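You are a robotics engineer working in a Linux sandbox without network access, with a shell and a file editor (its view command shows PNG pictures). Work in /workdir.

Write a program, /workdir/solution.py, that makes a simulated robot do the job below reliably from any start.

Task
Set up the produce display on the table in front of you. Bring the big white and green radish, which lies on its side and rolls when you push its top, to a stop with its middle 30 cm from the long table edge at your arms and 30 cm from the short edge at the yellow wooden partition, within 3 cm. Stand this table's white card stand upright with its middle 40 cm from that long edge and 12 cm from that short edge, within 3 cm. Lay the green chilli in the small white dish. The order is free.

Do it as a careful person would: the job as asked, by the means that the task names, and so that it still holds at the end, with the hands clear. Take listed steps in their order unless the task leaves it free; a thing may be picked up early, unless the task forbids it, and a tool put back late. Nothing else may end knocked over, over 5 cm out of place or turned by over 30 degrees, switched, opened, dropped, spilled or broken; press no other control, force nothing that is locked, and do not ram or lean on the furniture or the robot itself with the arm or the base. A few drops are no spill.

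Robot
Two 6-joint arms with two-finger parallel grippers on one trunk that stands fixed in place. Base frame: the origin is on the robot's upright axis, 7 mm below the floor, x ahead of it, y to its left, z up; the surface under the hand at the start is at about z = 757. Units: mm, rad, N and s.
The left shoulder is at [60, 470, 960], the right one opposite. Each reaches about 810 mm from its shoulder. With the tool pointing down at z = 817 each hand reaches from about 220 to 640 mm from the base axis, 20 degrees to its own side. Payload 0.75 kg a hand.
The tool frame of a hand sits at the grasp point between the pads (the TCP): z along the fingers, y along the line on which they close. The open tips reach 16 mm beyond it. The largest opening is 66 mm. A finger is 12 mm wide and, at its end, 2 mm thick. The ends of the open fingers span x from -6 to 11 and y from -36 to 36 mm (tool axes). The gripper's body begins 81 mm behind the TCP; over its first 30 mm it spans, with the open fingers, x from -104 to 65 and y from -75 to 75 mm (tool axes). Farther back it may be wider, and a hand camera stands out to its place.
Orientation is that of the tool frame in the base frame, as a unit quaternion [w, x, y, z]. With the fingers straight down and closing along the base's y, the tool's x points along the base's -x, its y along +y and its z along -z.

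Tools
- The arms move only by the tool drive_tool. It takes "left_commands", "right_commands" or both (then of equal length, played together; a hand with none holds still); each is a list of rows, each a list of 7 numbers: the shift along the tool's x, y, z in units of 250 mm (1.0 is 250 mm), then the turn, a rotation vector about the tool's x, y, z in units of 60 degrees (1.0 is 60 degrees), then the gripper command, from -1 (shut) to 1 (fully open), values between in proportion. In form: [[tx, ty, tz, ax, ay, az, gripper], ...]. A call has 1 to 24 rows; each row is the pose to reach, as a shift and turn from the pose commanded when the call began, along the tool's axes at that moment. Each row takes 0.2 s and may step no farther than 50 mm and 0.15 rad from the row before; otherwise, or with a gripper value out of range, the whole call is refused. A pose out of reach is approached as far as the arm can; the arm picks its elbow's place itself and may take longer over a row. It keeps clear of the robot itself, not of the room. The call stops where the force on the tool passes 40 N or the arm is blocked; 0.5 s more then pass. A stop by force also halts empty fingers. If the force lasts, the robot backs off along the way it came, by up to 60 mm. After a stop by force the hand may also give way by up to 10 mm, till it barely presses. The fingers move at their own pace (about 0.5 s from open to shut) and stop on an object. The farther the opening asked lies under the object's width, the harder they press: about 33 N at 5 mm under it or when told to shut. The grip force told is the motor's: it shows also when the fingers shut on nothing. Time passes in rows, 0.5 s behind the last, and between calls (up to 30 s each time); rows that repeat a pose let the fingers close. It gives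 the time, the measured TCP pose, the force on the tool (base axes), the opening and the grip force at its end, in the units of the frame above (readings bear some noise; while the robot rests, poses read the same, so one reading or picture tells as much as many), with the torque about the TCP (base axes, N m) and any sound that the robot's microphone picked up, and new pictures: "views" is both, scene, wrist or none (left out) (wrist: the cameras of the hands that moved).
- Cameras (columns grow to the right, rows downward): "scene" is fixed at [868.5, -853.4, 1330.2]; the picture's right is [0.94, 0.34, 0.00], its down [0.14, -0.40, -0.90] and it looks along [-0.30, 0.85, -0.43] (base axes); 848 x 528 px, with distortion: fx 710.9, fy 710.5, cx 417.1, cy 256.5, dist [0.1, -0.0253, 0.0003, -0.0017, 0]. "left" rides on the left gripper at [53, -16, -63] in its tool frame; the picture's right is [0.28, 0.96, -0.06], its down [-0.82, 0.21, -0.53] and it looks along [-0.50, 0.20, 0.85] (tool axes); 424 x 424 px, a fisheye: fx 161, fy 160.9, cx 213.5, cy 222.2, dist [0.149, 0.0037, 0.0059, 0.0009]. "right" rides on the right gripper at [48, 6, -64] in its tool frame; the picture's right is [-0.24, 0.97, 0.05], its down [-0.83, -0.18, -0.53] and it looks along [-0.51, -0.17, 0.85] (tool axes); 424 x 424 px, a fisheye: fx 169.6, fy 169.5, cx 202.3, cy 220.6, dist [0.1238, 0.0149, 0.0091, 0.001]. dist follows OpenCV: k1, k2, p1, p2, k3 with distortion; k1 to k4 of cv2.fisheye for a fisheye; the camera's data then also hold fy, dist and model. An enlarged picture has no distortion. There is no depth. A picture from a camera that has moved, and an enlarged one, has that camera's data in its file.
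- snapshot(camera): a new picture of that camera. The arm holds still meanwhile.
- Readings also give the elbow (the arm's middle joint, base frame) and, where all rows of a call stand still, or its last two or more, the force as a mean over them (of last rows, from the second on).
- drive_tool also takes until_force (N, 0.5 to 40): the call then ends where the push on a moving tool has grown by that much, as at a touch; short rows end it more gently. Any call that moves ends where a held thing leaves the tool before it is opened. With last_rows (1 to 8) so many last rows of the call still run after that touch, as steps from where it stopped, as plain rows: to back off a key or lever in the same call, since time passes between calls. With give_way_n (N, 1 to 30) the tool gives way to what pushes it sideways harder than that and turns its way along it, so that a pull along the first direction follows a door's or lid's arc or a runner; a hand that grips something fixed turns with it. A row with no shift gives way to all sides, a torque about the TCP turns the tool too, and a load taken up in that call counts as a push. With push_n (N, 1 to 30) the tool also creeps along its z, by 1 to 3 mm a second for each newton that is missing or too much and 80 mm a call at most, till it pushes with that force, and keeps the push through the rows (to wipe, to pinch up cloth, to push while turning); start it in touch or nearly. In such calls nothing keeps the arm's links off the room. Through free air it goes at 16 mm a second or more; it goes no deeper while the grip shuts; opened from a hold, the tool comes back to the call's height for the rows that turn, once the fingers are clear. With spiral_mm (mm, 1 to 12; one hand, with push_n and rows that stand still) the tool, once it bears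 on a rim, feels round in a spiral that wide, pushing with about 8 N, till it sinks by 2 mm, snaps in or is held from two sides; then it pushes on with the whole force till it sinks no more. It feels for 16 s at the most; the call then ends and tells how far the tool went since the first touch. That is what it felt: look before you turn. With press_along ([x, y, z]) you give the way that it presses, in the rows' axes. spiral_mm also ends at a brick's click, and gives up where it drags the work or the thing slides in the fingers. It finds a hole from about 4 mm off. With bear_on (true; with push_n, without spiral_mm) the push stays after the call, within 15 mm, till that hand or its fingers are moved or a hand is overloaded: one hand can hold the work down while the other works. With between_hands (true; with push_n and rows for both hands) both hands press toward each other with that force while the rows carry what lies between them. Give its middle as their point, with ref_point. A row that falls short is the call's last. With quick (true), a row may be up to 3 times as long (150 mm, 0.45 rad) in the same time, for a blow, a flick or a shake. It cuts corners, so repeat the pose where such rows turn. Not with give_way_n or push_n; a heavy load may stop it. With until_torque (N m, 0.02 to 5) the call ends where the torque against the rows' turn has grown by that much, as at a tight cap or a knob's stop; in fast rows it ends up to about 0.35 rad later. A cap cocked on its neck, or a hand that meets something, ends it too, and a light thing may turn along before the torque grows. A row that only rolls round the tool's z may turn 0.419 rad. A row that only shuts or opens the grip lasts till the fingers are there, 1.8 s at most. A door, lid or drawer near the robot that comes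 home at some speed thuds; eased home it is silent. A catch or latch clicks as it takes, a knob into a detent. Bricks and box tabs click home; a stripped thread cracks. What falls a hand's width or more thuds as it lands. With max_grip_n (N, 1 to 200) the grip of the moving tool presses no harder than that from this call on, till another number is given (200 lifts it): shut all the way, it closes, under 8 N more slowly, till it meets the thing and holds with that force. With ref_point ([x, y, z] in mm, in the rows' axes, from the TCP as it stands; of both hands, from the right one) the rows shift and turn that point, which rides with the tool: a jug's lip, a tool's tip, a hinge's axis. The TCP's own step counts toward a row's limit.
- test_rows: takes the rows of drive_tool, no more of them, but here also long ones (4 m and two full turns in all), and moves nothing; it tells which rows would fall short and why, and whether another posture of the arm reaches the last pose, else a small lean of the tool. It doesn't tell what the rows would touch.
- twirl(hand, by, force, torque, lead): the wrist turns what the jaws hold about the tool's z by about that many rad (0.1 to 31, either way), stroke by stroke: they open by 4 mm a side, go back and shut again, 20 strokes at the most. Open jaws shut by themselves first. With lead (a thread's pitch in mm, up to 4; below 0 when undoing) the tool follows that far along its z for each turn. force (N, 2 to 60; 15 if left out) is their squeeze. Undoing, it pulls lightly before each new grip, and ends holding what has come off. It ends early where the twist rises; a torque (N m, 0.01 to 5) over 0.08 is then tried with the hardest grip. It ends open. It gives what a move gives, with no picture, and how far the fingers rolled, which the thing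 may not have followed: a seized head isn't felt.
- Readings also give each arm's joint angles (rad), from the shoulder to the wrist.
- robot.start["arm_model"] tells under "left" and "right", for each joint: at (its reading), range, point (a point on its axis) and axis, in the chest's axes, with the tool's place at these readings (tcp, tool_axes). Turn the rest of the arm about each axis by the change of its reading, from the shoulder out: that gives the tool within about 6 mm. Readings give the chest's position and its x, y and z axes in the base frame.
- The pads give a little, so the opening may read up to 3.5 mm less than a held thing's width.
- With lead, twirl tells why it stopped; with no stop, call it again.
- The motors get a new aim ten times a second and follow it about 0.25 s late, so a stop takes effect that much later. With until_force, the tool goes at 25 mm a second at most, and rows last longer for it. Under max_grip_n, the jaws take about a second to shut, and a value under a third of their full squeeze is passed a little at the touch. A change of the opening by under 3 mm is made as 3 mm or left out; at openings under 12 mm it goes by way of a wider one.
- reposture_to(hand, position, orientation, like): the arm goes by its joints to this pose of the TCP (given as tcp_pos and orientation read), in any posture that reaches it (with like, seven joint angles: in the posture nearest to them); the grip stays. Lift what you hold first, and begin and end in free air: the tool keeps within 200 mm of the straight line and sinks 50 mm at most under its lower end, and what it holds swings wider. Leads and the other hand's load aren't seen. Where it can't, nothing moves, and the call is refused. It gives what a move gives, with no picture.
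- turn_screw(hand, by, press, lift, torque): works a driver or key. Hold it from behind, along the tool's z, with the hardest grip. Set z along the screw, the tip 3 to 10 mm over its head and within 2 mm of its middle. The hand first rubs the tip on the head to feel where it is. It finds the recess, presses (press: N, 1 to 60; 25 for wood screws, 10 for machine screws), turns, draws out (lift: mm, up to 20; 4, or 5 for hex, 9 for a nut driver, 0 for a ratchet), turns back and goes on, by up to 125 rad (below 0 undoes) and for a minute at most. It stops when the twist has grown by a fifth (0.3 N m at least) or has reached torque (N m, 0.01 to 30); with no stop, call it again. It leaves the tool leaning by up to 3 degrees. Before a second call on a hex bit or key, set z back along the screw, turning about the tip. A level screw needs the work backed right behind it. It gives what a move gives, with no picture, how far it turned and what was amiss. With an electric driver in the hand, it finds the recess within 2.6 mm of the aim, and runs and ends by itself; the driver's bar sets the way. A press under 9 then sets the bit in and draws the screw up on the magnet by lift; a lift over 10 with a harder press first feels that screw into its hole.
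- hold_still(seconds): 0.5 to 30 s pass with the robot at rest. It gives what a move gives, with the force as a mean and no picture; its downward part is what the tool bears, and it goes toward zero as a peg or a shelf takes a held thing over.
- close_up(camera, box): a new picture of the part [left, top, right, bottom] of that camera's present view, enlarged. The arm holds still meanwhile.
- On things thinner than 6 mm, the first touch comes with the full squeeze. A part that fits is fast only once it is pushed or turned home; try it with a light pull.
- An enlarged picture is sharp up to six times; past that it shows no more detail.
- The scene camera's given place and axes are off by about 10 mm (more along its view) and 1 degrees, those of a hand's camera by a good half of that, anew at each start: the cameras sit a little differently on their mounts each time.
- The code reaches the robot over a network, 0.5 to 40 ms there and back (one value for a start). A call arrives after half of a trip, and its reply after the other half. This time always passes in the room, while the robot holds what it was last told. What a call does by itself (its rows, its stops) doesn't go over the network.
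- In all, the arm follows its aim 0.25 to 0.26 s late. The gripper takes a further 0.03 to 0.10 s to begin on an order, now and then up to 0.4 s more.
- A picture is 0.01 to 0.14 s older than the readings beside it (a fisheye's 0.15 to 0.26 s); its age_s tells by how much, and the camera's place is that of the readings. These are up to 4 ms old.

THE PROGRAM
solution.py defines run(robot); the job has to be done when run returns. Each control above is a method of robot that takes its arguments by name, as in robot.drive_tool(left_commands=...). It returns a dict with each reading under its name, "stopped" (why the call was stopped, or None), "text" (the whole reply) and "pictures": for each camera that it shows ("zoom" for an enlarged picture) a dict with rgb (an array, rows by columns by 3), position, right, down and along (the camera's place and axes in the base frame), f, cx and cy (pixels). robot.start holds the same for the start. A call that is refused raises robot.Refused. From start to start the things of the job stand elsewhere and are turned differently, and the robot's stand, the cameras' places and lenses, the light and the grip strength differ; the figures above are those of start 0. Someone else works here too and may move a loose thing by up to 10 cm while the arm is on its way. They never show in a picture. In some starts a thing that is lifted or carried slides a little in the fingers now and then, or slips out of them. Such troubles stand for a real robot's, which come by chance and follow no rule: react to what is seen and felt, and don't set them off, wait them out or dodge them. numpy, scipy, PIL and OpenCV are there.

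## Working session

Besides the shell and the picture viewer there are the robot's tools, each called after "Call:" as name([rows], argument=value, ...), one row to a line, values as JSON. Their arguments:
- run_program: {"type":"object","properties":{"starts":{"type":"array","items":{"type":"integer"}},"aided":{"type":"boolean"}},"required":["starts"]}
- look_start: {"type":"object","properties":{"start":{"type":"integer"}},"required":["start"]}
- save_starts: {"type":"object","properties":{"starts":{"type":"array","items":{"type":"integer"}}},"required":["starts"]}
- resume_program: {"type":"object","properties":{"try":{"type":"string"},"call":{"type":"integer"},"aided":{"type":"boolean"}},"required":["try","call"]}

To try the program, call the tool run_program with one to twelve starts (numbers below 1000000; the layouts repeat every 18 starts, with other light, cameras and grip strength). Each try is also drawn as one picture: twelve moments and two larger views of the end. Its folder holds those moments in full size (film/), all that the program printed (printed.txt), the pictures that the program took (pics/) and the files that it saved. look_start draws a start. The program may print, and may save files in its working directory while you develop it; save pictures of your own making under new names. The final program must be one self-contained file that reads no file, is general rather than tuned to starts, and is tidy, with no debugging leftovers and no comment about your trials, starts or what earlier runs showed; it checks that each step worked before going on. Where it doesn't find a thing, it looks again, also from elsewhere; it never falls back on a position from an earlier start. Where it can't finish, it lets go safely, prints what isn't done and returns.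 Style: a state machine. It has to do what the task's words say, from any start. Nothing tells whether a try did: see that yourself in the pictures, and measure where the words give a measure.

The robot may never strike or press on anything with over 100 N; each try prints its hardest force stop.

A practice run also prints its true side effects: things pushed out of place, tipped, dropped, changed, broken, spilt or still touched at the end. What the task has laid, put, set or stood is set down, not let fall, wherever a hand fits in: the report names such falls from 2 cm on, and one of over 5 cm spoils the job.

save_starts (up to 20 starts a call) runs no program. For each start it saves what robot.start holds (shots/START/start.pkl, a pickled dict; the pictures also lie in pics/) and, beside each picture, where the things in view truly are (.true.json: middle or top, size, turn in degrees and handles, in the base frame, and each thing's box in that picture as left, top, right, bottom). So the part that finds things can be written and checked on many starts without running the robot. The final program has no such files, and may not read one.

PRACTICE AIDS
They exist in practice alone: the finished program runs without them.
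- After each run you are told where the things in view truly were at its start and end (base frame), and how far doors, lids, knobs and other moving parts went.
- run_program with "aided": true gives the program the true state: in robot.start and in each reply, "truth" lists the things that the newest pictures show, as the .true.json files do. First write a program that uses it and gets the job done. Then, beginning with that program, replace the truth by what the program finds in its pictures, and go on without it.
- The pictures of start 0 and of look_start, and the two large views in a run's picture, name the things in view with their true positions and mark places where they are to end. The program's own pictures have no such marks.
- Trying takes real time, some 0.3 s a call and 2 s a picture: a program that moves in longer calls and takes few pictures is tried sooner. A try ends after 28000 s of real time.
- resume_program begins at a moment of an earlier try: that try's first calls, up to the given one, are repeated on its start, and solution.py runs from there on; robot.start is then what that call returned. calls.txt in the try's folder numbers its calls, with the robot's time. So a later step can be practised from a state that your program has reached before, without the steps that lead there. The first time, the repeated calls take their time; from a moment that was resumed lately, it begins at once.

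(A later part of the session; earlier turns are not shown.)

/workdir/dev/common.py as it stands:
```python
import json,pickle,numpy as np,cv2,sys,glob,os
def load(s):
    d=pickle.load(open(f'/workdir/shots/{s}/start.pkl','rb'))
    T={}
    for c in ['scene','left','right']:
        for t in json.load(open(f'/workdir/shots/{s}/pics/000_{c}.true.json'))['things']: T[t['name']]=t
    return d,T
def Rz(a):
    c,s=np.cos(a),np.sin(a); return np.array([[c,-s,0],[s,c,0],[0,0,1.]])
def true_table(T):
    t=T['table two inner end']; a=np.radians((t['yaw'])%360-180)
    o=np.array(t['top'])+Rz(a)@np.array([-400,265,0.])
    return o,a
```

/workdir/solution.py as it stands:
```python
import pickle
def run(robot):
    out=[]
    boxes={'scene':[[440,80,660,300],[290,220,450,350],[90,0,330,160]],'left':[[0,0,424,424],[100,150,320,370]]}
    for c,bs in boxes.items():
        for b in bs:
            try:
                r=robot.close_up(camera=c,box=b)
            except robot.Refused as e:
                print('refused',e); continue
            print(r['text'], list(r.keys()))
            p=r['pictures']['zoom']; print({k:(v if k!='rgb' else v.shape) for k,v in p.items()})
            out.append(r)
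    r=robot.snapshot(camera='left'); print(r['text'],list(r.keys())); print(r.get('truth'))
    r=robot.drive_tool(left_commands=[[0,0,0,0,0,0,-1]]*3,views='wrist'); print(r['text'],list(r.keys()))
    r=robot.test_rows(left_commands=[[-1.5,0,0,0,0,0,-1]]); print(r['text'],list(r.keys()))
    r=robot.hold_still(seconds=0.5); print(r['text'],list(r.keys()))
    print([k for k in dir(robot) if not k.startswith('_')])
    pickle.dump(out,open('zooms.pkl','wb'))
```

View /workdir/out/a.png

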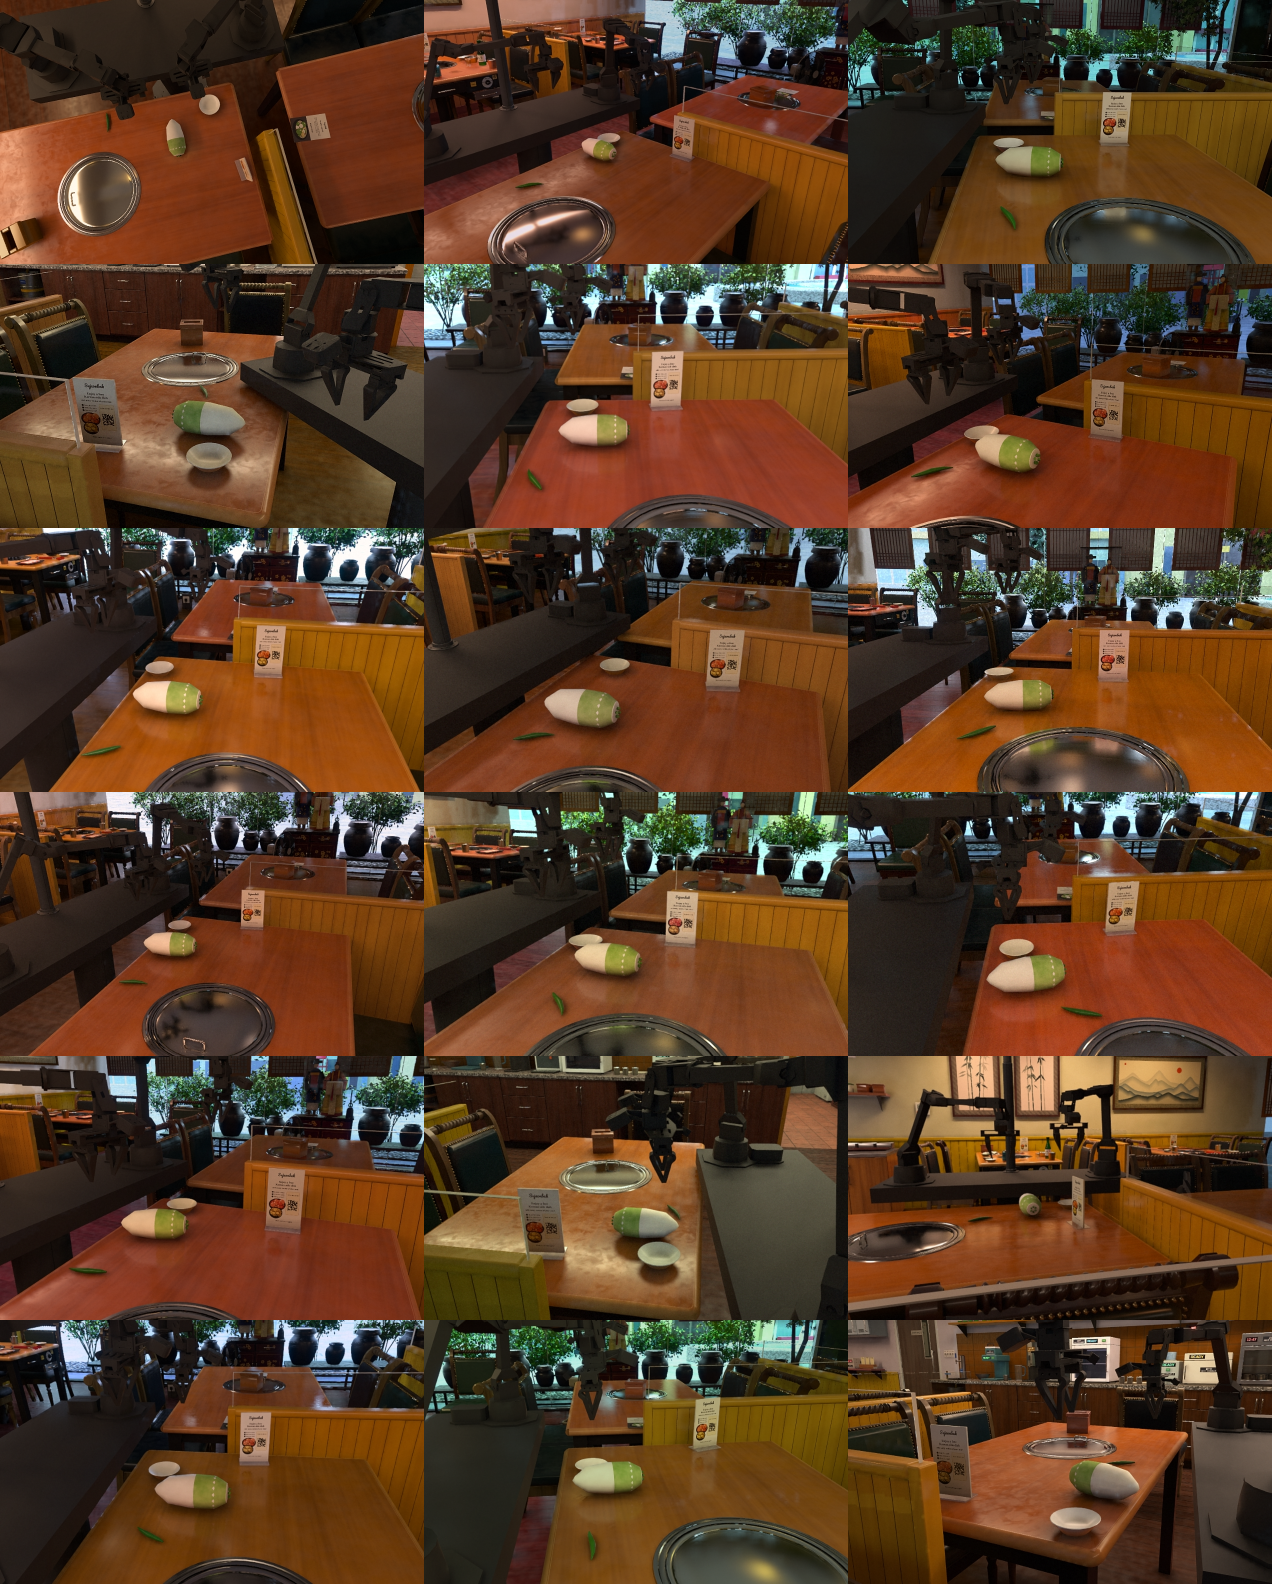

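View /workdir/runs/004_start0/film.png

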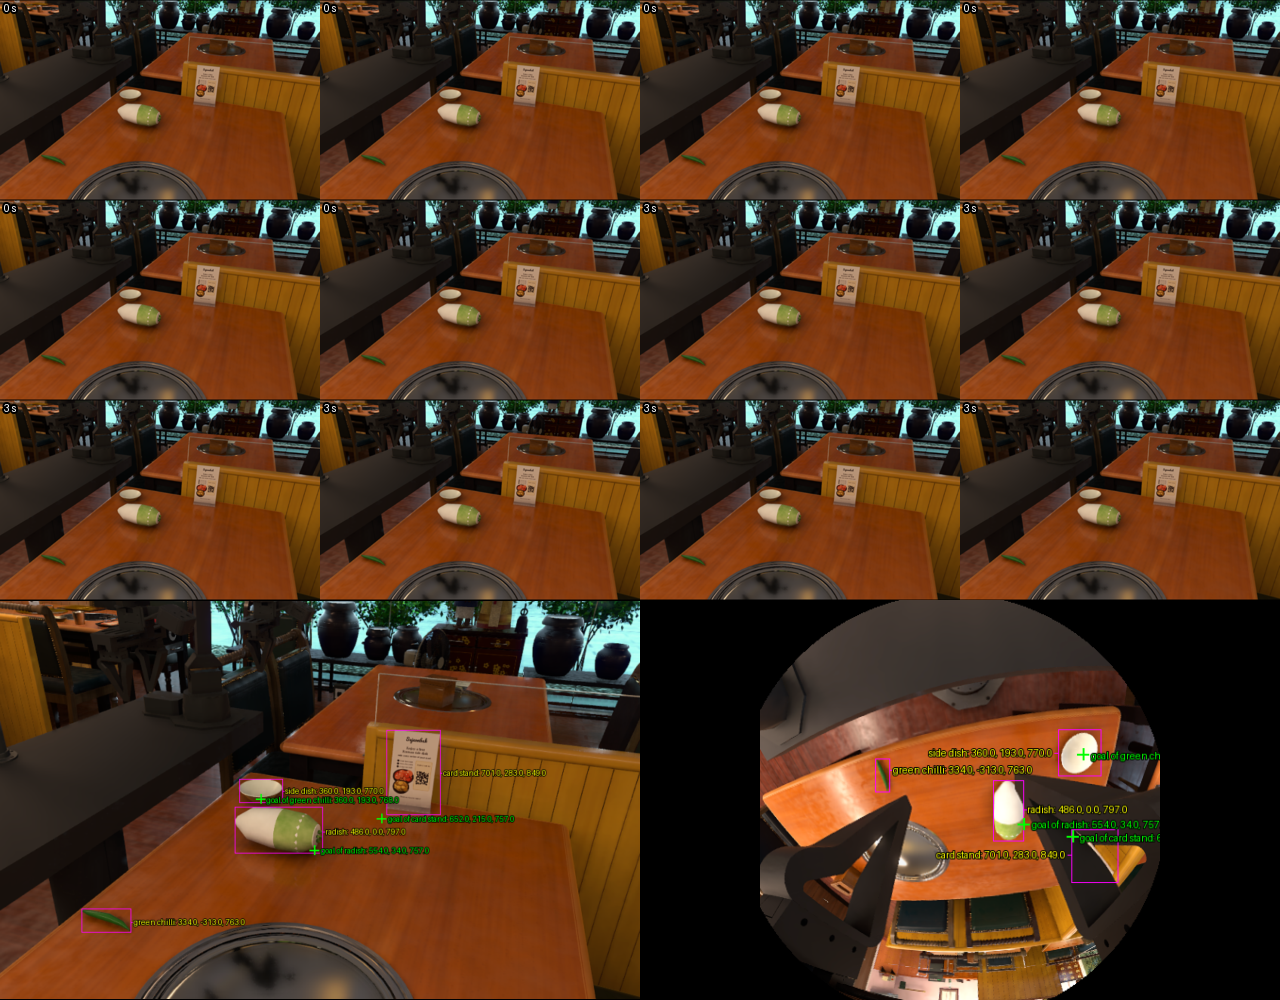

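```bash
cd /workdir; python3 - <<'E'
import cv2,numpy as np
p='runs/004_start0/pics/'
a=cv2.imread(p+'001_zoom.png')[:,150:700];b=cv2.imread(p+'002_zoom.png')[:,100:750]
top=np.hstack([a,b])
bot=np.hstack([cv2.imread(p+n) for n in('005_zoom.png','006_left.png','007_left.png')])
top=np.pad(top,((0,0),(0,bot.shape[1]-top.shape[1]),(0,0)))
cv2.imwrite('out/a.png',np.vstack([top,bot]))
E
```

```text
(no output)
```

View /workdir/out/a.png

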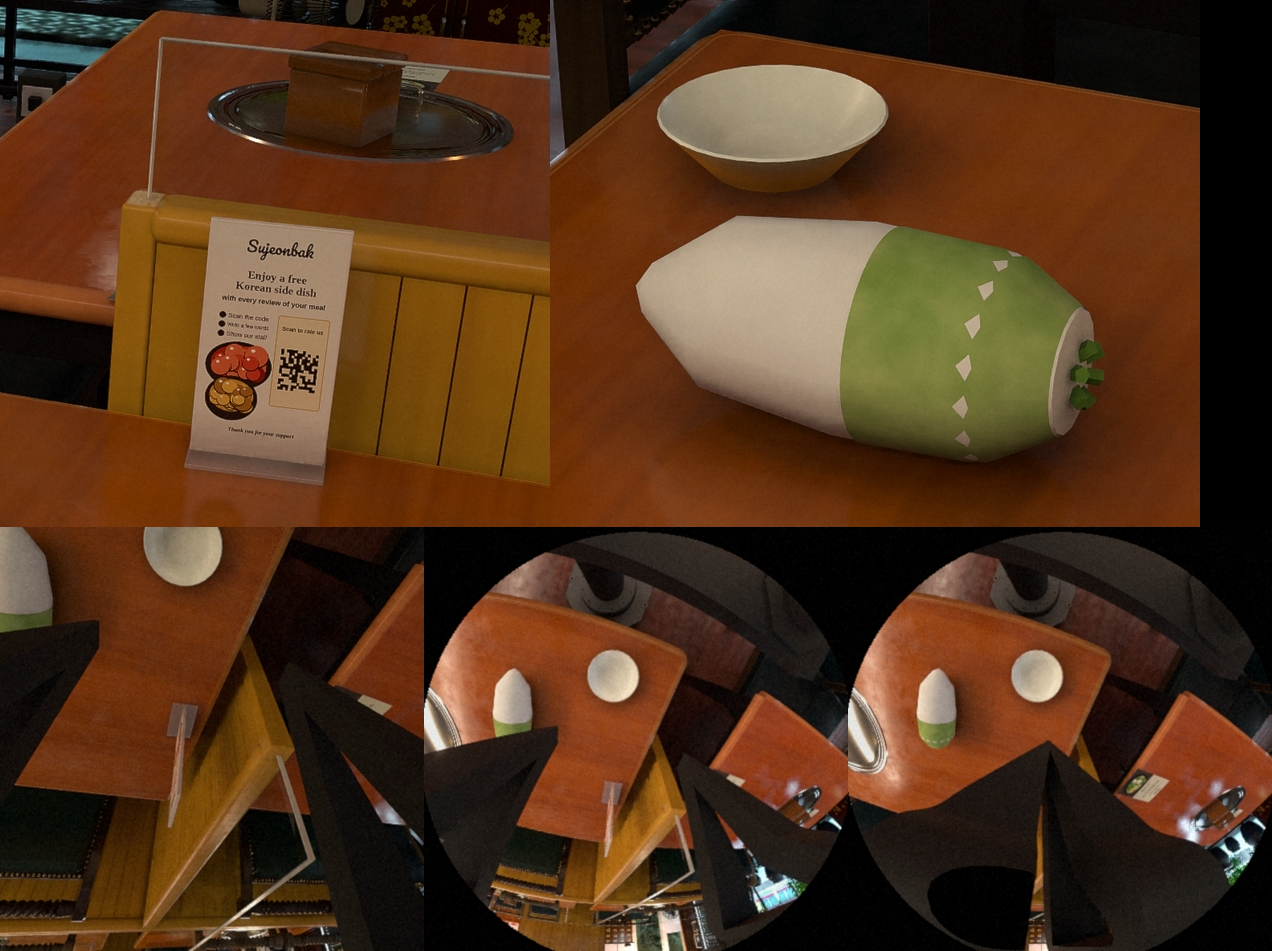

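View /workdir/shots/18/pics/000_scene.png

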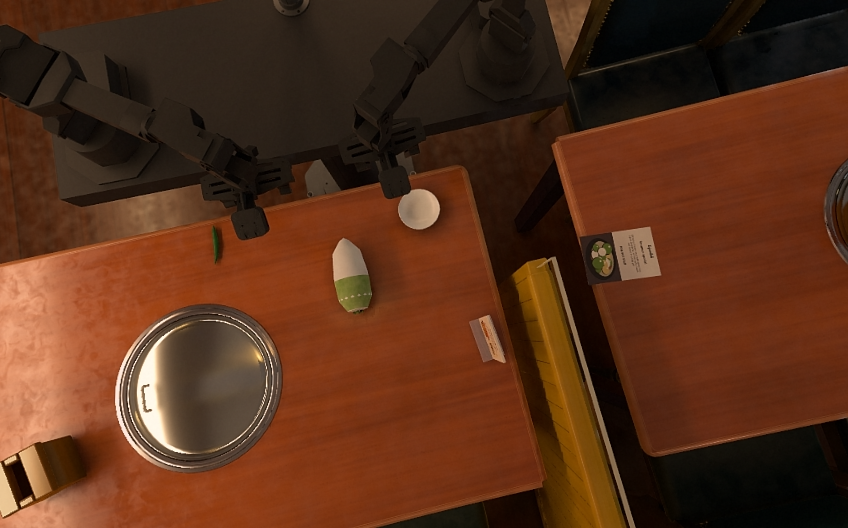

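```bash
cd /workdir; cat >> dev/common.py <<'E'
from scipy.spatial.transform import Rotation as Rot
class Cam:
    def __init__(s,p):
        s.p=np.array(p['position'],float); M=np.array([p['right'],p['down'],p['along']],float).T
        u,_,v=np.linalg.svd(M); s.R=u@v
        s.fx=p['f']; s.fy=p.get('fy',p['f']); s.cx=p['cx']; s.cy=p['cy']; s.d=np.array(p.get('dist',[0]*5),float); s.model=p.get('model','pin'); s.rgb=p.get('rgb')
        s.K=np.array([[s.fx,0,s.cx],[0,s.fy,s.cy],[0,0,1]])
    def proj(s,P):
        P=np.asarray(P,float); c=(P-s.p)@s.R
        if s.model=='fisheye':
            r=np.hypot(c[...,0],c[...,1])+1e-9; t=np.arctan2(r,c[...,2]); k=s.d
            td=t*(1+k[0]*t**2+k[1]*t**4+k[2]*t**6+k[3]*t**8)
            x,y=c[...,0]/r*td,c[...,1]/r*td
        else:
            x,y=c[...,0]/c[...,2],c[...,1]/c[...,2]; k=s.d; r2=x*x+y*y; g=1+k[0]*r2+k[1]*r2**2+k[4]*r2**3
            x,y=x*g+2*k[2]*x*y+k[3]*(r2+2*x*x),y*g+k[2]*(r2+2*y*y)+2*k[3]*x*y
        return np.stack([s.cx+s.fx*x,s.cy+s.fy*y],-1)
    def ray(s,uv):
        uv=np.asarray(uv,float).reshape(-1,1,2)
        if s.model=='fisheye': n=cv2.fisheye.undistortPoints(uv,s.K,s.d)
        else: n=cv2.undistortPoints(uv,s.K,s.d)
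        n=np.c_[n.reshape(-1,2),np.ones(len(n))]; n/=np.linalg.norm(n,axis=1)[:,None]
        return n@s.R.T
    def hit(s,uv,z):
        r=s.ray(uv); return s.p+r*((z-s.p[2])/r[:,2])[:,None]
def tri(obs):
    A=np.zeros((3,3));b=np.zeros(3)
    for p,r in obs:
        M=np.eye(3)-np.outer(r,r);A+=M;b+=M@p
    return np.linalg.solve(A,b)
def tcam(s,name='scene'):
    d,T=load(s);o,a=true_table(T);c=Cam(d['pictures'][name]);c.p=Rz(-a)@(c.p-o);c.R=Rz(-a)@c.R;return c
np.set_printoptions(precision=1,suppress=True,linewidth=200)
E
python3 - <<'E'
import sys; sys.path.insert(0,'dev')
from common import *
c=tcam(18)
print(c.hit([[466,166],[544,487],[0,265],[380,527],[115,390],[283,380],[205,304],[195,473],[553,140],[644,457]],0))
c0=tcam(0);c1=tcam(1);c2=tcam(2);c3=tcam(3);c13=tcam(13);c17=tcam(17);c8=tcam(8);c5=tcam(5)
print('corners',c0.hit([[330,227],[750,296]],0),c1.hit([[373,271],[783,405]],0),c2.hit([[275,235],[688,231]],0),c17.hit([[522,507],[700,145],[407,111]],0),c8.hit([[323,245],[634,232]],0))
def T(*o): return tri([(c.p,c.ray(uv)[0]) for c,uv in o])
print('screen top near',T((c0,[502,97]),(c1,[534,153]),(c2,[443,78]),(c3,[130,238]),(c13,[182,202]),(c17,[143,212]),(c,[554,258])))
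print('screen bottom near',T((c0,[498,163]),(c1,[530,222]),(c2,[442,144]),(c3,[154,356]),(c13,[198,323]),(c17,[164,337]),(c,[537,267])))
print('partition corner',T((c0,[486,165]),(c2,[434,147]),(c3,[185,353]),(c13,[226,321]),(c17,[197,333]),(c,[527,262])))
# rectified views
ims=[]
for s,n in [(18,'scene'),(5,'scene'),(0,'right'),(0,'left')]:
    c=tcam(s,n)
    X,Y=np.meshgrid(np.arange(-150,950,2.5),np.arange(-1600,400,2.5),indexing='ij')
    uv=c.proj(np.stack([X,Y,0*X],-1)).astype(np.float32)
    im=cv2.remap(c.rgb[...,::-1],uv[...,0],uv[...,1],cv2.INTER_LINEAR)
    cv2.rectangle(im,(40,60),(640,380),(0,255,0),1)
    ims.append(im)
cv2.imwrite('out/a.png',np.vstack([np.hstack(ims[:2]),np.hstack(ims[2:])]))
E
```

```text
[[   39.1    16.9     0. ]
 [  821.     -0.7     0. ]
 [   28.9 -1117.2     0. ]
 [  815.1  -380.3     0. ]
 [  378.7  -905.9     0. ]
 [  451.8  -535.3     0. ]
 [  231.4  -681.7     0. ]
 [  602.5  -759.2     0. ]
 [   25.9   249.      0. ]
 [  808.6   236.8     0. ]]
corners [[ -3.5  19.5   0. ]
 [781.6 -12.1   0. ]] [[-16.5   0.4   0. ]
 [765.4 -13.9   0. ]] [[-25.6 -37.1   0. ]
 [751.8   7.2   0. ]] [[  -11.4   -18.4     0. ]
 [    8.2 -1303.4     0. ]
 [  797.7 -1285.1     0. ]] [[ 12.6 161.6   0. ]
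 [865.2 158.2   0. ]]
screen top near [315.2  74.5 277.7]
screen bottom near [315.8  73.7 154. ]
partition corner [300.1  55.4 152.5]
```

View /workdir/out/a.png

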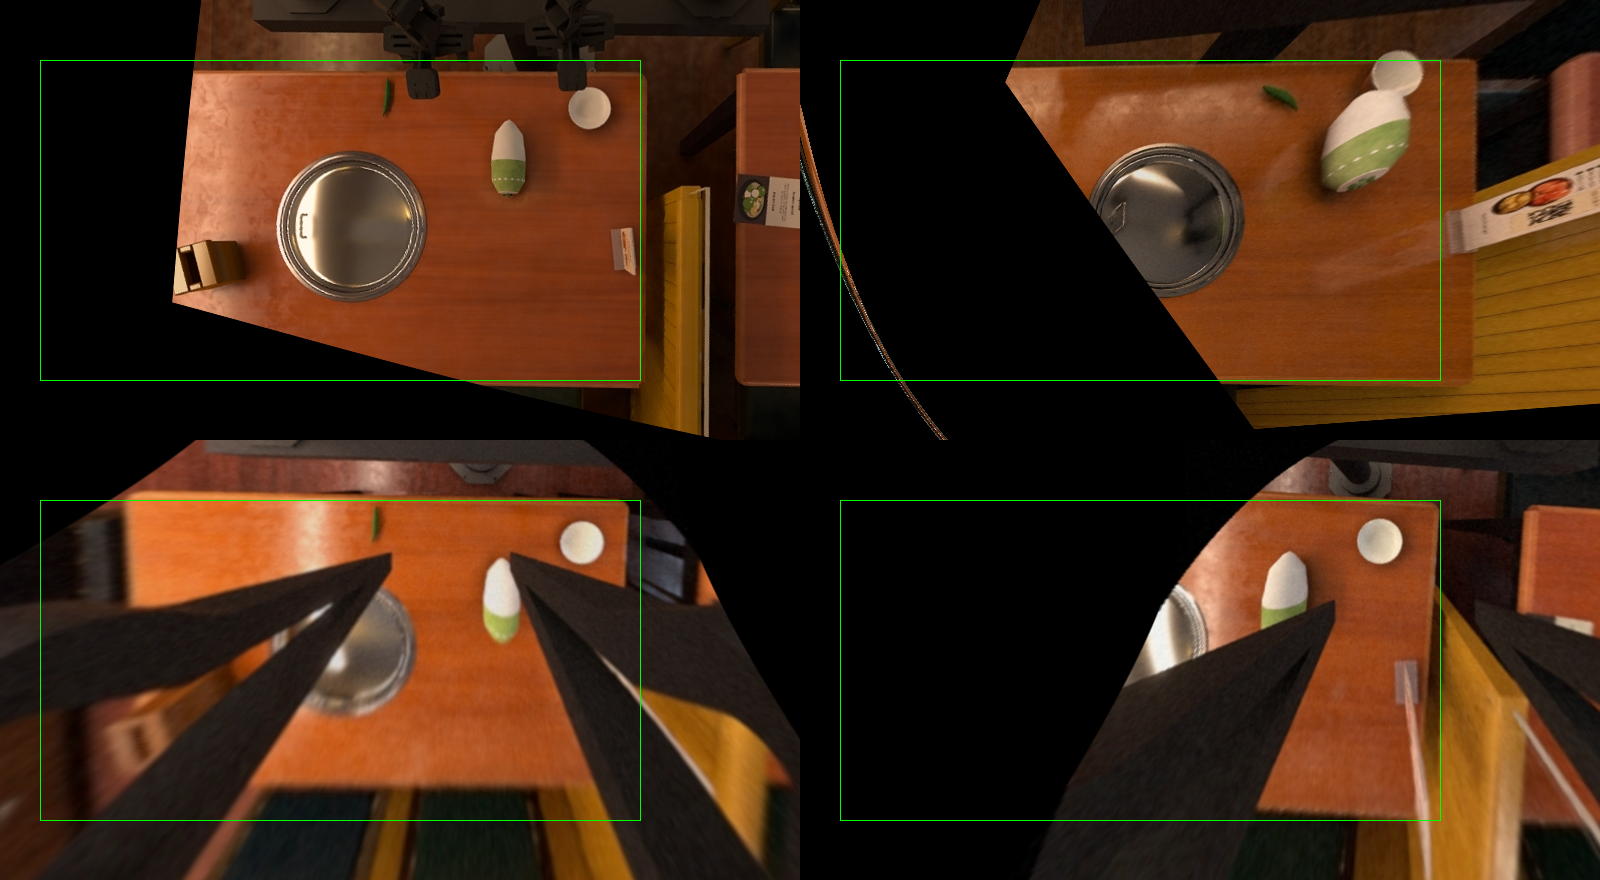

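```bash
cd /workdir; cat > dev/lib0.py <<'E'
import pickle,numpy as np
from scipy.spatial.transform import Rotation as Rot
np.set_printoptions(precision=1,suppress=True,linewidth=200)
def Rz(a): return Rot.from_rotvec([0,0,a]).as_matrix()
def ori(yaw=0,tilt=0,toward=0):
    yaw,tilt,toward=np.radians([yaw,tilt,toward])
    return Rot.from_rotvec(-tilt*np.array([-np.sin(toward),np.cos(toward),0])).as_matrix()@Rz(yaw)@np.diag([-1.,1,-1])
class Bot:
    def __init__(s,robot):
        s.r=robot; s.last=robot.start; s.log=[]; s.truth={}
        s.cmd={h:s.pose(h) for h in('left','right')}; s.grip={'left':66,'right':66}
        s.note(robot.start,'start')
        t=s.truth['table two inner end']; s.a=np.radians(t['yaw']%360-180); s.o=np.array(t['top'])+Rz(s.a)@[-400,265,0.]
    def W(s,P): return s.o+Rz(s.a)@np.array(P,float)
    def note(s,r,tag=''):
        if 'left_tcp_pos' in r: s.last=r
        for t in r.get('truth') or []: s.truth[t['name']]=t
        s.log.append(dict(r,tag=tag,cmd=dict(s.cmd),state={k:v for k,v in s.last.items() if k!='pictures'}))
        return r
    def pose(s,h):
        q=s.last[h+'_orientation']; return np.array(s.last[h+'_tcp_pos']),Rot.from_quat(list(q[1:])+[q[0]]).as_matrix()
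    def move(s,h,p=None,R=None,grip=None,step=35,turn=.13,hold=0,pic=False,tag='',quiet=False,**kw):
        p0,R0=s.cmd[h]; p=p0 if p is None else np.array(p,float); R=R0 if R is None else R
        if grip is not None: s.grip[h]=grip
        w=Rot.from_matrix(R0.T@R).as_rotvec(); n=int(max(1,np.ceil(np.linalg.norm(p-p0)/step),np.ceil(np.linalg.norm(w)/turn)))
        poses=[(p0+(p-p0)*k/n,R0@Rot.from_rotvec(w*k/n).as_matrix()) for k in range(1,n+1)]; poses+=[poses[-1]]*hold
        while poses:
            ch,poses=poses[:20],poses[20:]; a,A=s.cmd[h]
            rows=[list(map(float,[*(A.T@(b-a)/250),*(Rot.from_matrix(A.T@B).as_rotvec()/np.radians(60)),s.grip[h]/33-1])) for b,B in ch]
            k=dict(kw); 
            if pic and not poses: k['views']='wrist' if pic is True else pic
            s.cmd[h]=ch[-1]
            r=s.note(s.r.drive_tool(**{h+'_commands':rows},**k),tag)
            if r['stopped']:
                print('STOP',r['stopped']); s.cmd[h]=s.pose(h); break
        m,M=s.pose(h)
        extra=[l for l in r['text'].split('\n') if not l.startswith(('left_','right_','chest','t:')) and 'joints allow' not in l]
        if not quiet: print(tag,h,'t',r['t'],'aim',p,'err',m-p,np.degrees(Rot.from_matrix(M@R.T).as_rotvec()),'F',r[h+'_ft_force'],'w',r[h+'_grip_width'],r[h+'_gripper_force'],*extra)
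        return r
    def show(s,*names):
        for n in names:
            t=s.truth[n]; print('     ',n,t['centre'],t['yaw'],t['tilt'])
    def save(s): pickle.dump(s.log,open('log.pkl','wb'))
SH={'left':np.array([60,470,960.]),'right':np.array([60,-470,960.])}
def reach_ori(h,p,yaw,lim=560):
    d=p-SH[h]; tw=np.degrees(np.arctan2(d[1],d[0]))
    for t in range(0,70,2):
        R=ori(yaw,t,tw)
        if np.linalg.norm(p-200*R[:,2]-SH[h])<lim: break
    return R
E
cat > dev/e1.py <<'E'
def run(robot):
    b=Bot(robot); A=np.degrees(b.a)
    b.move('right',[280,-480,1100],ori())
    for h,pts in (('left',[(150,-100,350,0),(250,-200,380,0),(100,-300,350,0),(200,-150,300,40),(200,-150,300,-40),(200,-150,300,-90),(300,-250,300,0),(100,-150,200,0),(100,-150,120,0),(100,-150,120,-60),(80,-400,150,0),(200,-300,160,0),(330,-120,260,0),(150,-100,350,0)]),
                  ('right',[(150,-600,350,0),(150,-350,380,0),(250,-400,350,0),(150,-450,300,45),(150,-450,300,90),(150,-450,300,-45),(100,-600,200,0),(100,-600,100,0),(100,-600,100,60),(200,-400,160,0),(100,-200,160,0),(150,-600,350,0)])):
        for X,Y,Z,yaw in pts:
            p=b.W([X,Y,Z]); b.move(h,p,reach_ori(h,p,yaw+A),hold=2,pic=True)
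        b.move(h,grip=30,hold=3,pic=True);b.move(h,grip=0,hold=3,pic=True)
        if h=='left': b.move('left',[280,450,1120],ori())
    b.save()
E
cat dev/lib0.py dev/e1.py > solution.py
```

```text
(no output)
```

Call:
run_program(starts=[0,1,8,15], aided=true)

```text
start 0: the program ran to its end; ended at 77 s after 33 calls; force stops 0; side effects: none; picture: runs/005_start0/film.png
truly, at the start (base frame, mm): radish middle [486.0, 0.0, 797.0], turned 0.0 degrees; table two inner end top [653.0, 70.0, 757.0], turned -180.0 degrees; card stand middle [701.0, 283.0, 849.0], turned 6.0 degrees; green chilli middle [334.0, -313.0, 763.0], turned -4.0 degrees; side dish middle [360.0, 193.0, 770.0], turned 143.0 degrees
truly, at the end (base frame, mm): radish middle [486.0, 0.0, 797.0], turned 0.0 degrees; table two inner end top [653.0, 70.0, 757.0], turned -180.0 degrees; card stand middle [701.0, 283.0, 849.0], turned 6.0 degrees; green chilli middle [334.0, -313.0, 763.0], turned -4.0 degrees; side dish middle [360.0, 193.0, 770.0], turned 143.0 degrees; grill cover middle [657.0, -395.0, 766.0], turned -180.0 degrees
[353. 185. 957.] err [ 2.4 -1.2 -7.7] [0.6 0.3 0.1] F [12.5, -11.4, -1.2] w 66.0 0.0
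 left t 23.4 aim [353. 185. 877.] err [ 1.8 -0.8  6.5] [-0.5 -0.7  0.1] F [3.3, -1.6, 6.7] w 66.0 0.2
 left t 26.2 aim [353. 185. 877.] err [0.6 0.6 4.4] [-0.2 -0.3  0.3] F [-3.6, 3.9, 2.4] w 66.0 0.1
 left t 28.9 aim [333. -65. 907.] err [2.  2.1 1.9] [ 0.3 -0.1 -0.1] F [-11.4, 23.2, -3.3] w 66.0 0.1
 left t 30.9 aim [453.  35. 917.] err [-1.4  0.7 -6.3] [0.6 0.5 0.1] F [-13.2, 13.9, -5.8] w 66.0 0.0
 left t 33.2 aim [ 583.  215. 1017.] err [ -0.7  -0.5 -21.7] [0.9 2.2 0.1] F [0.7, -1.1, -8.7] w 66.0 0.0
 left t 35.4 aim [ 403.  235. 1107.] err [ 5.8 -1.  -8.2] [0.6 0.6 0.2] F [16.3, -9.4, 6.7] w 66.0 0.1
 left t 36.9 aim [ 403.  235. 1107.] err [ 5.  -0.7 -8.1] [0.7 0.8 0.2] F [12.8, -8.5, 3.8] w 30.0 0.1
 left t 38.9 aim [ 403.  235. 1107.] err [ 3.9 -1.1 -7.9] [0.5 0.9 0.1] F [17.8, -12.1, 8.8] w 0.0 25.6
 left t 41.0 aim [ 280.  450. 1120.] err [ 2.9 -0.5 -0.7] [-0.6  0.   0.1] F [10.9, -1.4, 5.4] w 0.0 25.7
 right t 43.6 aim [ 403. -265. 1107.] err [-1.1 -2.9  0.8] [0.7 0.3 0.1] F [-14.6, -10.1, -12.3] w 66.0 0.0
 right t 46.1 aim [ 403.  -15. 1137.] err [-0.7 -3.6  2.6] [-0.2  0.3  0.3] F [-11.1, -16.1, -9.3] w 66.0 0.1
 right t 47.9 aim [ 503.  -65. 1107.] err [-2.4 -2.5  1.7] [-0.   0.5  0.1] F [-14.2, -12.9, -6.8] w 66.0 0.2
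 right t 50.5 aim [ 403. -115. 1057.] err [1.3 0.2 6.5] [ 1.1 -0.4 -0.3] F [4.3, 3.1, 5.8] w 66.0 0.1
 right t 52.8 aim [ 403. -115. 1057.] err [-0.1 -0.5  3.2] [ 0.4 -0.  -0.3] F [4.0, 2.8, 5.1] w 66.0 0.0
 right t 58.1 aim [ 403. -115. 1057.] err [-0.2 -0.5  3.2] [0.3 0.  0.2] F [2.4, 1.2, 5.2] w 66.0 0.1
 right t 60.5 aim [ 353. -265.  957.] err [ 0.8  1.2 -5.9] [-0.2  1.3  0.2] F [13.6, 9.6, 0.8] w 66.0 0.0
 right t 62.0 aim [ 353. -265.  857.] err [1.8 2.4 5.9] [ 0.9 -0.3  0.2] F [2.4, 2.0, 6.5] w 66.0 0.1
 right t 64.8 aim [ 353. -265.  857.] err [0.4 1.7 4.3] [ 0.8 -0.1 -0.2] F [-5.7, -4.6, 2.4] w 66.0 0.0
 right t 67.5 aim [453. -65. 917.] err [-0.3 -1.6  3.5] [0.2 0.4 0.1] F [-17.1, -17.8, -3.7] w 66.0 0.1
 right t 69.8 aim [353. 135. 917.] err [-0.1 -1.9  2.1] [-0.3  0.2  0. ] F [-5.2, -14.9, 1.3] w 66.0 0.0
 right t 73.4 aim [ 403. -265. 1107.] err [  1.9   0.8 -13.8] [-0.3  1.9  0.3] F [-0.9, 0.5, -8.7] w 66.0 0.0
 right t 74.9 aim [ 403. -265. 1107.] err [  1.7   0.3 -11.7] [-0.5  1.9  0.3] F [-2.6, -0.3, -9.0] w 30.0 0.1
 right t 76.5 aim [ 403. -265. 1107.] err [  2.    0.5 -11.7] [-0.3  1.8  0.3] F [6.0, 3.8, -2.3] w 0.0 26.0

start 1: the program ran to its end; ended at 77 s after 33 calls; force stops 0; side effects: none; picture: runs/005_start1/film.png
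truly, at the start (base frame, mm): radish middle [422.0, 65.0, 787.0], turned 7.0 degrees; table two inner end top [677.0, 111.0, 746.0], turned -177.0 degrees; card stand middle [687.0, 321.0, 839.0], turned 9.0 degrees; green chilli middle [417.0, -266.0, 752.0], turned 62.0 degrees; side dish middle [348.0, 199.0, 760.0], turned 151.0 degrees; laminated card middle [581.0, 680.0, 746.0], turned -2.0 degrees
truly, at the end (base frame, mm): radish middle [422.0, 65.0, 787.0], turned 7.0 degrees; table two inner end top [677.0, 111.0, 746.0], turned -177.0 degrees; card stand middle [687.0, 321.0, 839.0], turned 9.0 degrees; green chilli middle [417.0, -266.0, 752.0], turned 62.0 degrees; side dish middle [348.0, 199.0, 760.0], turned 151.0 degrees; grill cover middle [698.0, -353.0, 755.0], turned -177.0 degrees
.0 0.2
 left t 23.9 aim [371.4 210.1 866. ] err [3.4 1.2 6.1] [ 0.1 -0.5  0.2] F [1.1, -1.0, 6.7] w 66.0 0.1
 left t 26.7 aim [371.4 210.1 866. ] err [2.1 1.2 4.4] [ 0.1 -0.6  0.3] F [3.4, -2.0, 4.9] w 66.0 0.0
 left t 29.4 aim [364.5 -40.6 896. ] err [ 3.4  2.3 -0.5] [ 0.3 -0.3 -0. ] F [-11.5, 20.5, -2.4] w 66.0 0.0
 left t 31.4 aim [479.1  65.6 906. ] err [-0.7  0.  -1.2] [ 0.3 -0.1 -0.1] F [-17.0, 15.1, -3.8] w 66.0 0.1
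 left t 33.7 aim [ 599.5  252.1 1006. ] err [  1.6  -1.9 -18.8] [ 0.7  2.  -0.1] F [8.0, -3.8, -4.2] w 66.0 0.0
 left t 35.9 aim [ 418.7  262.7 1096. ] err [ 5.1  1.1 -8.8] [0.7 0.7 0.2] F [9.1, -5.3, 0.7] w 66.0 0.0
 left t 37.4 aim [ 418.7  262.7 1096. ] err [ 5.   1.  -8.8] [0.6 0.7 0.2] F [12.8, -7.0, 2.5] w 30.0 0.1
 left t 39.0 aim [ 418.7  262.7 1096. ] err [ 4.9  0.9 -8.7] [0.6 0.8 0.2] F [13.3, -6.1, 3.2] w 0.0 25.7
 left t 40.9 aim [ 280.  450. 1120.] err [ 3.9 -0.5 -0.6] [-0.2 -0.1  0. ] F [9.8, -1.9, 6.2] w 0.0 25.5
 right t 43.6 aim [ 444.9 -236.6 1096. ] err [-1.4 -1.9  1.2] [ 0.7  0.2 -0.1] F [-16.1, -10.0, -11.5] w 66.0 0.0
 right t 46.2 aim [ 431.8   13.  1126. ] err [ 1.  -4.2  3.3] [-0.   0.3 -0.1] F [-12.8, -16.1, -7.8] w 66.0 0.0
 right t 48.0 aim [ 534.3  -31.7 1096. ] err [-1.6 -1.9  2.6] [0.  0.5 0.1] F [-15.5, -14.3, -6.7] w 66.0 0.0
 right t 50.5 aim [ 437.   -86.8 1046. ] err [  3.    2.1 -13.1] [-0.4  1.4 -0.5] F [18.4, 17.3, 4.0] w 66.0 0.0
 right t 52.9 aim [ 437.   -86.8 1046. ] err [  1.8   0.7 -14.2] [-0.8  1.3 -0. ] F [17.1, 17.5, 4.7] w 66.0 0.0
 right t 58.1 aim [ 437.   -86.8 1046. ] err [  1.    0.3 -13.3] [-1.   1.4  0.1] F [2.1, 1.1, -5.5] w 66.0 0.2
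 right t 60.5 aim [ 394.9 -239.2  946. ] err [-0.7  3.2 -9.2] [-0.   1.3 -0. ] F [12.8, 10.6, 0.0] w 66.0 0.1
 right t 62.0 aim [ 394.9 -239.2  846. ] err [1.5 3.4 6.4] [ 0.9 -0.4 -0. ] F [2.4, 1.4, 5.9] w 66.0 0.1
 right t 64.8 aim [ 394.9 -239.2  846. ] err [1.  3.3 5.8] [ 1.1 -0.3 -0.1] F [0.8, 1.0, 4.7] w 66.0 0.0
 right t 67.5 aim [484.3 -34.3 906. ] err [-1.4 -1.6  4.1] [0.7 0.1 0. ] F [-16.7, -17.2, -2.8] w 66.0 0.1
 right t 69.9 aim [374.  160.2 906. ] err [-0.3 -2.4  4.9] [-0.4  0.1 -0. ] F [-9.2, -20.3, 1.8] w 66.0 0.0
 right t 73.4 aim [ 444.9 -236.6 1096. ] err [ 1.3  2.1 -9.2] [-0.   1.5 -0. ] F [-5.6, -1.9, -8.5] w 66.0 0.0
 right t 75.0 aim [ 444.9 -236.6 1096. ] err [ 1.3  2.1 -9.2] [-0.   1.5 -0. ] F [3.7, 3.0, -1.0] w 30.0 0.0
 right t 76.5 aim [ 444.9 -236.6 1096. ] err [ 1.3  2.1 -9.2] [-0.   1.5  0.1] F [4.9, 3.2, -1.3] w 0.0 25.1

start 8: the program ran to its end; ended at 76 s after 33 calls; force stops 0; side effects: none; picture: runs/005_start8/film.png
truly, at the start (base frame, mm): radish middle [469.0, -60.0, 794.0], turned 13.0 degrees; table two inner end top [659.0, 120.0, 753.0], turned 179.0 degrees; card stand middle [730.0, 257.0, 839.0], turned 5.0 degrees; green chilli middle [409.0, -220.0, 759.0], turned -132.0 degrees; side dish middle [334.0, 225.0, 766.0], turned 110.0 degrees
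truly, at the end (base frame, mm): radish middle [469.0, -60.0, 794.0], turned 13.0 degrees; table two inner end top [659.0, 120.0, 753.0], turned 179.0 degrees; card stand middle [730.0, 257.0, 839.0], turned 5.0 degrees; green chilli middle [409.0, -220.0, 759.0], turned -132.0 degrees; side dish middle [334.0, 225.0, 766.0], turned 110.0 degrees; grill cover middle [652.0, -345.0, 762.0], turned 179.0 degrees
eft t 23.5 aim [361.1 240.2 873. ] err [ 2.3 -2.2  8.1] [-0.5 -0.8 -0. ] F [2.8, -0.6, 6.4] w 66.0 0.0
 left t 26.2 aim [361.1 240.2 873. ] err [ 1.  -1.5  4.6] [-0.4 -0.7  0.1] F [2.3, -2.0, 4.8] w 66.0 0.1
 left t 28.9 aim [336.7  -9.4 903. ] err [2.6 1.7 1.2] [ 0.2 -0.3 -0.2] F [-12.8, 22.8, -4.1] w 66.0 0.1
 left t 30.8 aim [458.4  88.5 913. ] err [-0.8  0.6 -3. ] [0.5 0.3 0.1] F [-14.0, 12.4, -5.8] w 66.0 0.0
 left t 33.2 aim [ 591.5  266.2 1013. ] err [ -3.2  -3.5 -17.2] [0.7 2.4 0. ] F [10.3, -4.5, -1.5] w 66.0 0.0
 left t 35.3 aim [ 411.9  289.3 1103. ] err [ 5.2  0.1 -6.1] [0.4 0.8 0.2] F [17.1, -8.3, 6.9] w 66.0 0.0
 left t 37.2 aim [ 411.9  289.3 1103. ] err [ 4.4 -1.2 -6.1] [0.4 0.8 0.2] F [17.3, -8.8, 8.0] w 30.0 0.0
 left t 38.7 aim [ 411.9  289.3 1103. ] err [ 4.  -1.6 -6. ] [0.4 0.8 0.2] F [18.1, -10.6, 9.1] w 0.0 17.1
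 left t 40.5 aim [ 280.  450. 1120.] err [ 4.6 -1.2  0.6] [-0.5  0.  -0.1] F [11.0, -0.7, 5.6] w 0.0 16.5
 right t 43.2 aim [ 403.2 -210.6 1103. ] err [-1.4 -1.3  5. ] [0.5 0.1 0.2] F [-14.9, -11.9, -12.0] w 66.0 0.0
 right t 45.7 aim [ 407.6   39.4 1133. ] err [-3.  -5.5  3.9] [-0.3  0.  -0.3] F [-9.8, -18.0, -8.7] w 66.0 0.0
 right t 47.4 aim [ 506.7  -12.4 1103. ] err [-4.7  1.1  6.5] [0.3 0.3 0.2] F [-11.5, -10.0, -4.0] w 66.0 0.1
 right t 49.9 aim [ 405.8  -60.6 1053. ] err [ 0.8 -1.3 -5.3] [-0.5  0.7 -0.4] F [-5.4, -7.4, -7.6] w 66.0 0.0
 right t 52.3 aim [ 405.8  -60.6 1053. ] err [ 1.1 -1.1 -3.9] [-0.4  0.5 -0.5] F [-6.4, -9.3, -8.2] w 66.0 0.1
 right t 57.5 aim [ 405.8  -60.6 1053. ] err [ 0.2 -1.1 -7.1] [-0.8  0.7  0.2] F [-4.5, -6.7, -8.0] w 66.0 0.1
 right t 59.8 aim [ 353.2 -209.7  953. ] err [ 1.1  0.9 -5.5] [-0.5  0.9 -0.1] F [12.7, 12.5, 0.4] w 66.0 0.0
 right t 61.4 aim [ 353.2 -209.7  853. ] err [ 1.3  0.1 10.5] [ 0.8 -0.6 -0. ] F [2.0, 1.3, 6.0] w 66.0 0.1
 right t 64.1 aim [ 353.2 -209.7  853. ] err [0.6 0.  5.3] [ 0.7 -0.3 -0.3] F [-5.8, -6.4, 1.2] w 66.0 0.1
 right t 66.8 aim [456.7 -11.5 913. ] err [ 0.6 -3.3  5.5] [ 0.3 -0.2  0.1] F [-16.4, -19.1, -2.8] w 66.0 0.0
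 right t 69.1 aim [360.2 190.2 913. ] err [ 2.1 -0.4  4.2] [-0.4  0.1  0.2] F [-9.9, -23.1, 2.9] w 66.0 0.1
 right t 72.7 aim [ 403.2 -210.6 1103. ] err [  0.1   4.4 -10.4] [-0.4  1.3  0.2] F [-2.0, -1.6, -9.9] w 66.0 0.1
 right t 74.2 aim [ 403.2 -210.6 1103. ] err [  0.1   4.3 -10.4] [-0.4  1.3  0.2] F [10.0, 8.2, 3.4] w 30.0 0.0
 right t 75.7 aim [ 403.2 -210.6 1103. ] err [  0.1   4.3 -10.4] [-0.4  1.3  0.2] F [10.3, 8.7, 3.6] w 0.0 15.8

start 15: the program ran to its end; ended at 76 s after 33 calls; force stops 0; side effects: none; picture: runs/005_start15/film.png
truly, at the start (base frame, mm): radish middle [424.0, -46.0, 789.0], turned -3.0 degrees; table two inner end top [581.0, 33.0, 743.0], turned 177.0 degrees; card stand middle [601.0, 228.0, 833.0], turned 3.0 degrees; green chilli middle [336.0, -184.0, 749.0], turned 147.0 degrees; side dish middle [312.0, 117.0, 756.0], turned -98.0 degrees; laminated card middle [537.0, 607.0, 743.0], turned -8.0 degrees
truly, at the end (base frame, mm): radish middle [424.0, -46.0, 789.0], turned -3.0 degrees; table two inner end top [581.0, 33.0, 743.0], turned 177.0 degrees; card stand middle [601.0, 228.0, 833.0], turned 3.0 degrees; green chilli middle [336.0, -184.0, 749.0], turned 147.0 degrees; side dish middle [312.0, 117.0, 756.0], turned -98.0 degrees
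 66.0 0.0
 left t 24.2 aim [287.4 163.5 863. ] err [ 2.4 -1.7  6.8] [-0.4 -1.1 -0.2] F [0.6, -1.7, 5.8] w 66.0 0.1
 left t 27.0 aim [287.4 163.5 863. ] err [ 1.4 -1.3  4.3] [-0.3 -0.7  0.1] F [0.7, -1.5, 4.1] w 66.0 0.1
 left t 29.7 aim [254.4 -85.1 893. ] err [3.  1.9 0.8] [ 0.2 -0.8 -0.1] F [-7.3, 22.5, -1.9] w 66.0 0.1
 left t 31.6 aim [379.4   8.5 903. ] err [-0.3  0.9 -2.5] [ 0.2 -0.1  0.1] F [-11.9, 16.4, -3.1] w 66.0 0.1
 left t 34.0 aim [ 518.7  181.5 1003. ] err [ -1.3  -2.8 -15.9] [1.2 1.7 0.1] F [-0.2, -1.2, -8.7] w 66.0 0.1
 left t 36.1 aim [ 340.   210.9 1093. ] err [ 5.3 -3.2 -6.8] [0.6 0.2 0.3] F [13.5, -12.3, 4.5] w 66.0 0.0
 left t 37.6 aim [ 340.   210.9 1093. ] err [ 5.3 -3.2 -6.9] [0.6 0.2 0.3] F [12.9, -11.3, 4.9] w 30.0 0.0
 left t 39.2 aim [ 340.   210.9 1093. ] err [ 5.2 -3.1 -6.9] [0.6 0.2 0.3] F [14.4, -9.9, 4.4] w 0.0 25.8
 left t 41.3 aim [ 280.  450. 1120.] err [ 3.7 -1.2 -2.3] [-0.3 -0.2 -0.3] F [10.7, -1.7, 5.9] w 0.0 25.6
 right t 43.4 aim [ 313.8 -288.5 1093. ] err [-4.5 -3.5  2.3] [ 0.5 -0.1 -0.3] F [-8.6, -7.4, -6.0] w 66.0 0.1
 right t 46.0 aim [ 326.9  -38.8 1123. ] err [-3.4 -6.3  2.8] [ 0.1  0.2 -0.2] F [-8.8, -16.6, -9.9] w 66.0 0.0
 right t 47.7 aim [ 424.1  -94.  1093. ] err [-3.2 -1.9  4.2] [ 0.4  0.1 -0.2] F [-14.8, -14.3, -10.9] w 66.0 0.0
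 right t 50.0 aim [ 321.7 -138.7 1043. ] err [ 2.   2.7 -6.3] [-0.4  0.3 -0.4] F [11.5, 13.4, 3.5] w 66.0 0.0
 right t 52.4 aim [ 321.7 -138.7 1043. ] err [ 0.3  0.8 -6.6] [-0.7  0.7 -0.1] F [3.9, 4.4, 0.1] w 66.0 0.1
 right t 57.6 aim [ 321.7 -138.7 1043. ] err [ 0.7  0.5 -6.9] [-0.6  0.5  0.1] F [-0.1, 0.1, -5.4] w 66.0 0.0
 right t 60.0 aim [ 263.9 -285.8  943. ] err [-1.4  0.7 -0.9] [-0.1  0.5  0.1] F [8.4, 10.0, 1.4] w 66.0 0.0
 right t 61.5 aim [ 263.9 -285.8  843. ] err [2.3 2.9 5.8] [ 0.9 -0.7  0.1] F [1.7, 1.8, 7.7] w 66.0 0.0
 right t 64.2 aim [ 263.9 -285.8  843. ] err [0.8 2.3 4.2] [ 0.9 -0.5 -0.4] F [4.4, 2.7, 4.6] w 66.0 0.1
 right t 67.0 aim [374.2 -91.3 903. ] err [-2.  -2.5  3.4] [ 0.7 -0.1  0.1] F [-11.3, -15.5, -2.5] w 66.0 0.0
 right t 69.3 aim [284.8 113.6 903. ] err [ 1.  -2.1  4.2] [-0.3 -0.2  0.1] F [-7.2, -22.1, -0.3] w 66.0 0.1
 right t 72.8 aim [ 313.8 -288.5 1093. ] err [-0.1 -0.6 -5.5] [ 0.2  0.7 -0.2] F [2.7, 2.7, -4.5] w 66.0 0.1
 right t 74.3 aim [ 313.8 -288.5 1093. ] err [-0.6 -1.4 -5.6] [ 0.1  0.9 -0.1] F [-2.6, -0.2, -9.5] w 30.0 0.0
 right t 75.9 aim [ 313.8 -288.5 1093. ] err [-0.3 -1.8 -5.6] [-0.1  0.8 -0.2] F [3.7, 3.6, -3.3] w 0.0 25.9
```

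```bash
cd /workdir; cat >> dev/common.py <<'E'
def runlog(d):
    L=pickle.load(open(d+'/log.pkl','rb'))
    return L
def draw_poly(im,c,P,col,n=40,closed=True):
    P=np.array(P,float); Q=np.roll(P,-1,0)
    if not closed: P,Q=P[:-1],Q[:-1]
    for a,b in zip(P,Q):
        pts=a+(b-a)*np.linspace(0,1,n)[:,None]; uv=c.proj(pts); ok=((pts-c.p)@c.R[:,2])>0.3*np.linalg.norm(pts-c.p,axis=1)
        for u in uv[ok]: cv2.circle(im,(int(round(u[0])),int(round(u[1]))),0,col,-1)
def grid(ims,n):
    ims=list(ims)
    while len(ims)%n: ims.append(ims[0]*0)
    return np.vstack([np.hstack(ims[i:i+n]) for i in range(0,len(ims),n)])
E
python3 - <<'E'
import sys; sys.path.insert(0,'dev')
from common import *
ims=[]
for s,sel in ((0,[1,2,4,6,9,13,19,25]),(8,[2,9,13,19]),(15,[2,9,13,19])):
    L=runlog(f'runs/005_start{s}'); d,T=load(s); o,a=true_table(T)
    pics=[(h,p) for r in L[1:] for h,p in r['pictures'].items()]
    for i in sel:
        h,p=pics[i-1]
        c=Cam(p);c.p=Rz(-a)@(c.p-o);c.R=Rz(-a)@c.R
        im=c.rgb[...,::-1].copy()
        draw_poly(im,c,[[0,0,0],[800,0,0],[800,-1300,0],[0,-1300,0]],(0,255,0),200)
        for n in('radish','green chilli','side dish','card stand'):
            u=c.proj(Rz(-a)@(np.array(T[n]['centre'])-o)); cv2.drawMarker(im,(int(u[0]),int(u[1])),(255,0,255),0,8)
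        ims.append(im)
cv2.imwrite('out/a.png',grid(ims,4))
E
```

```text
(no output)
```

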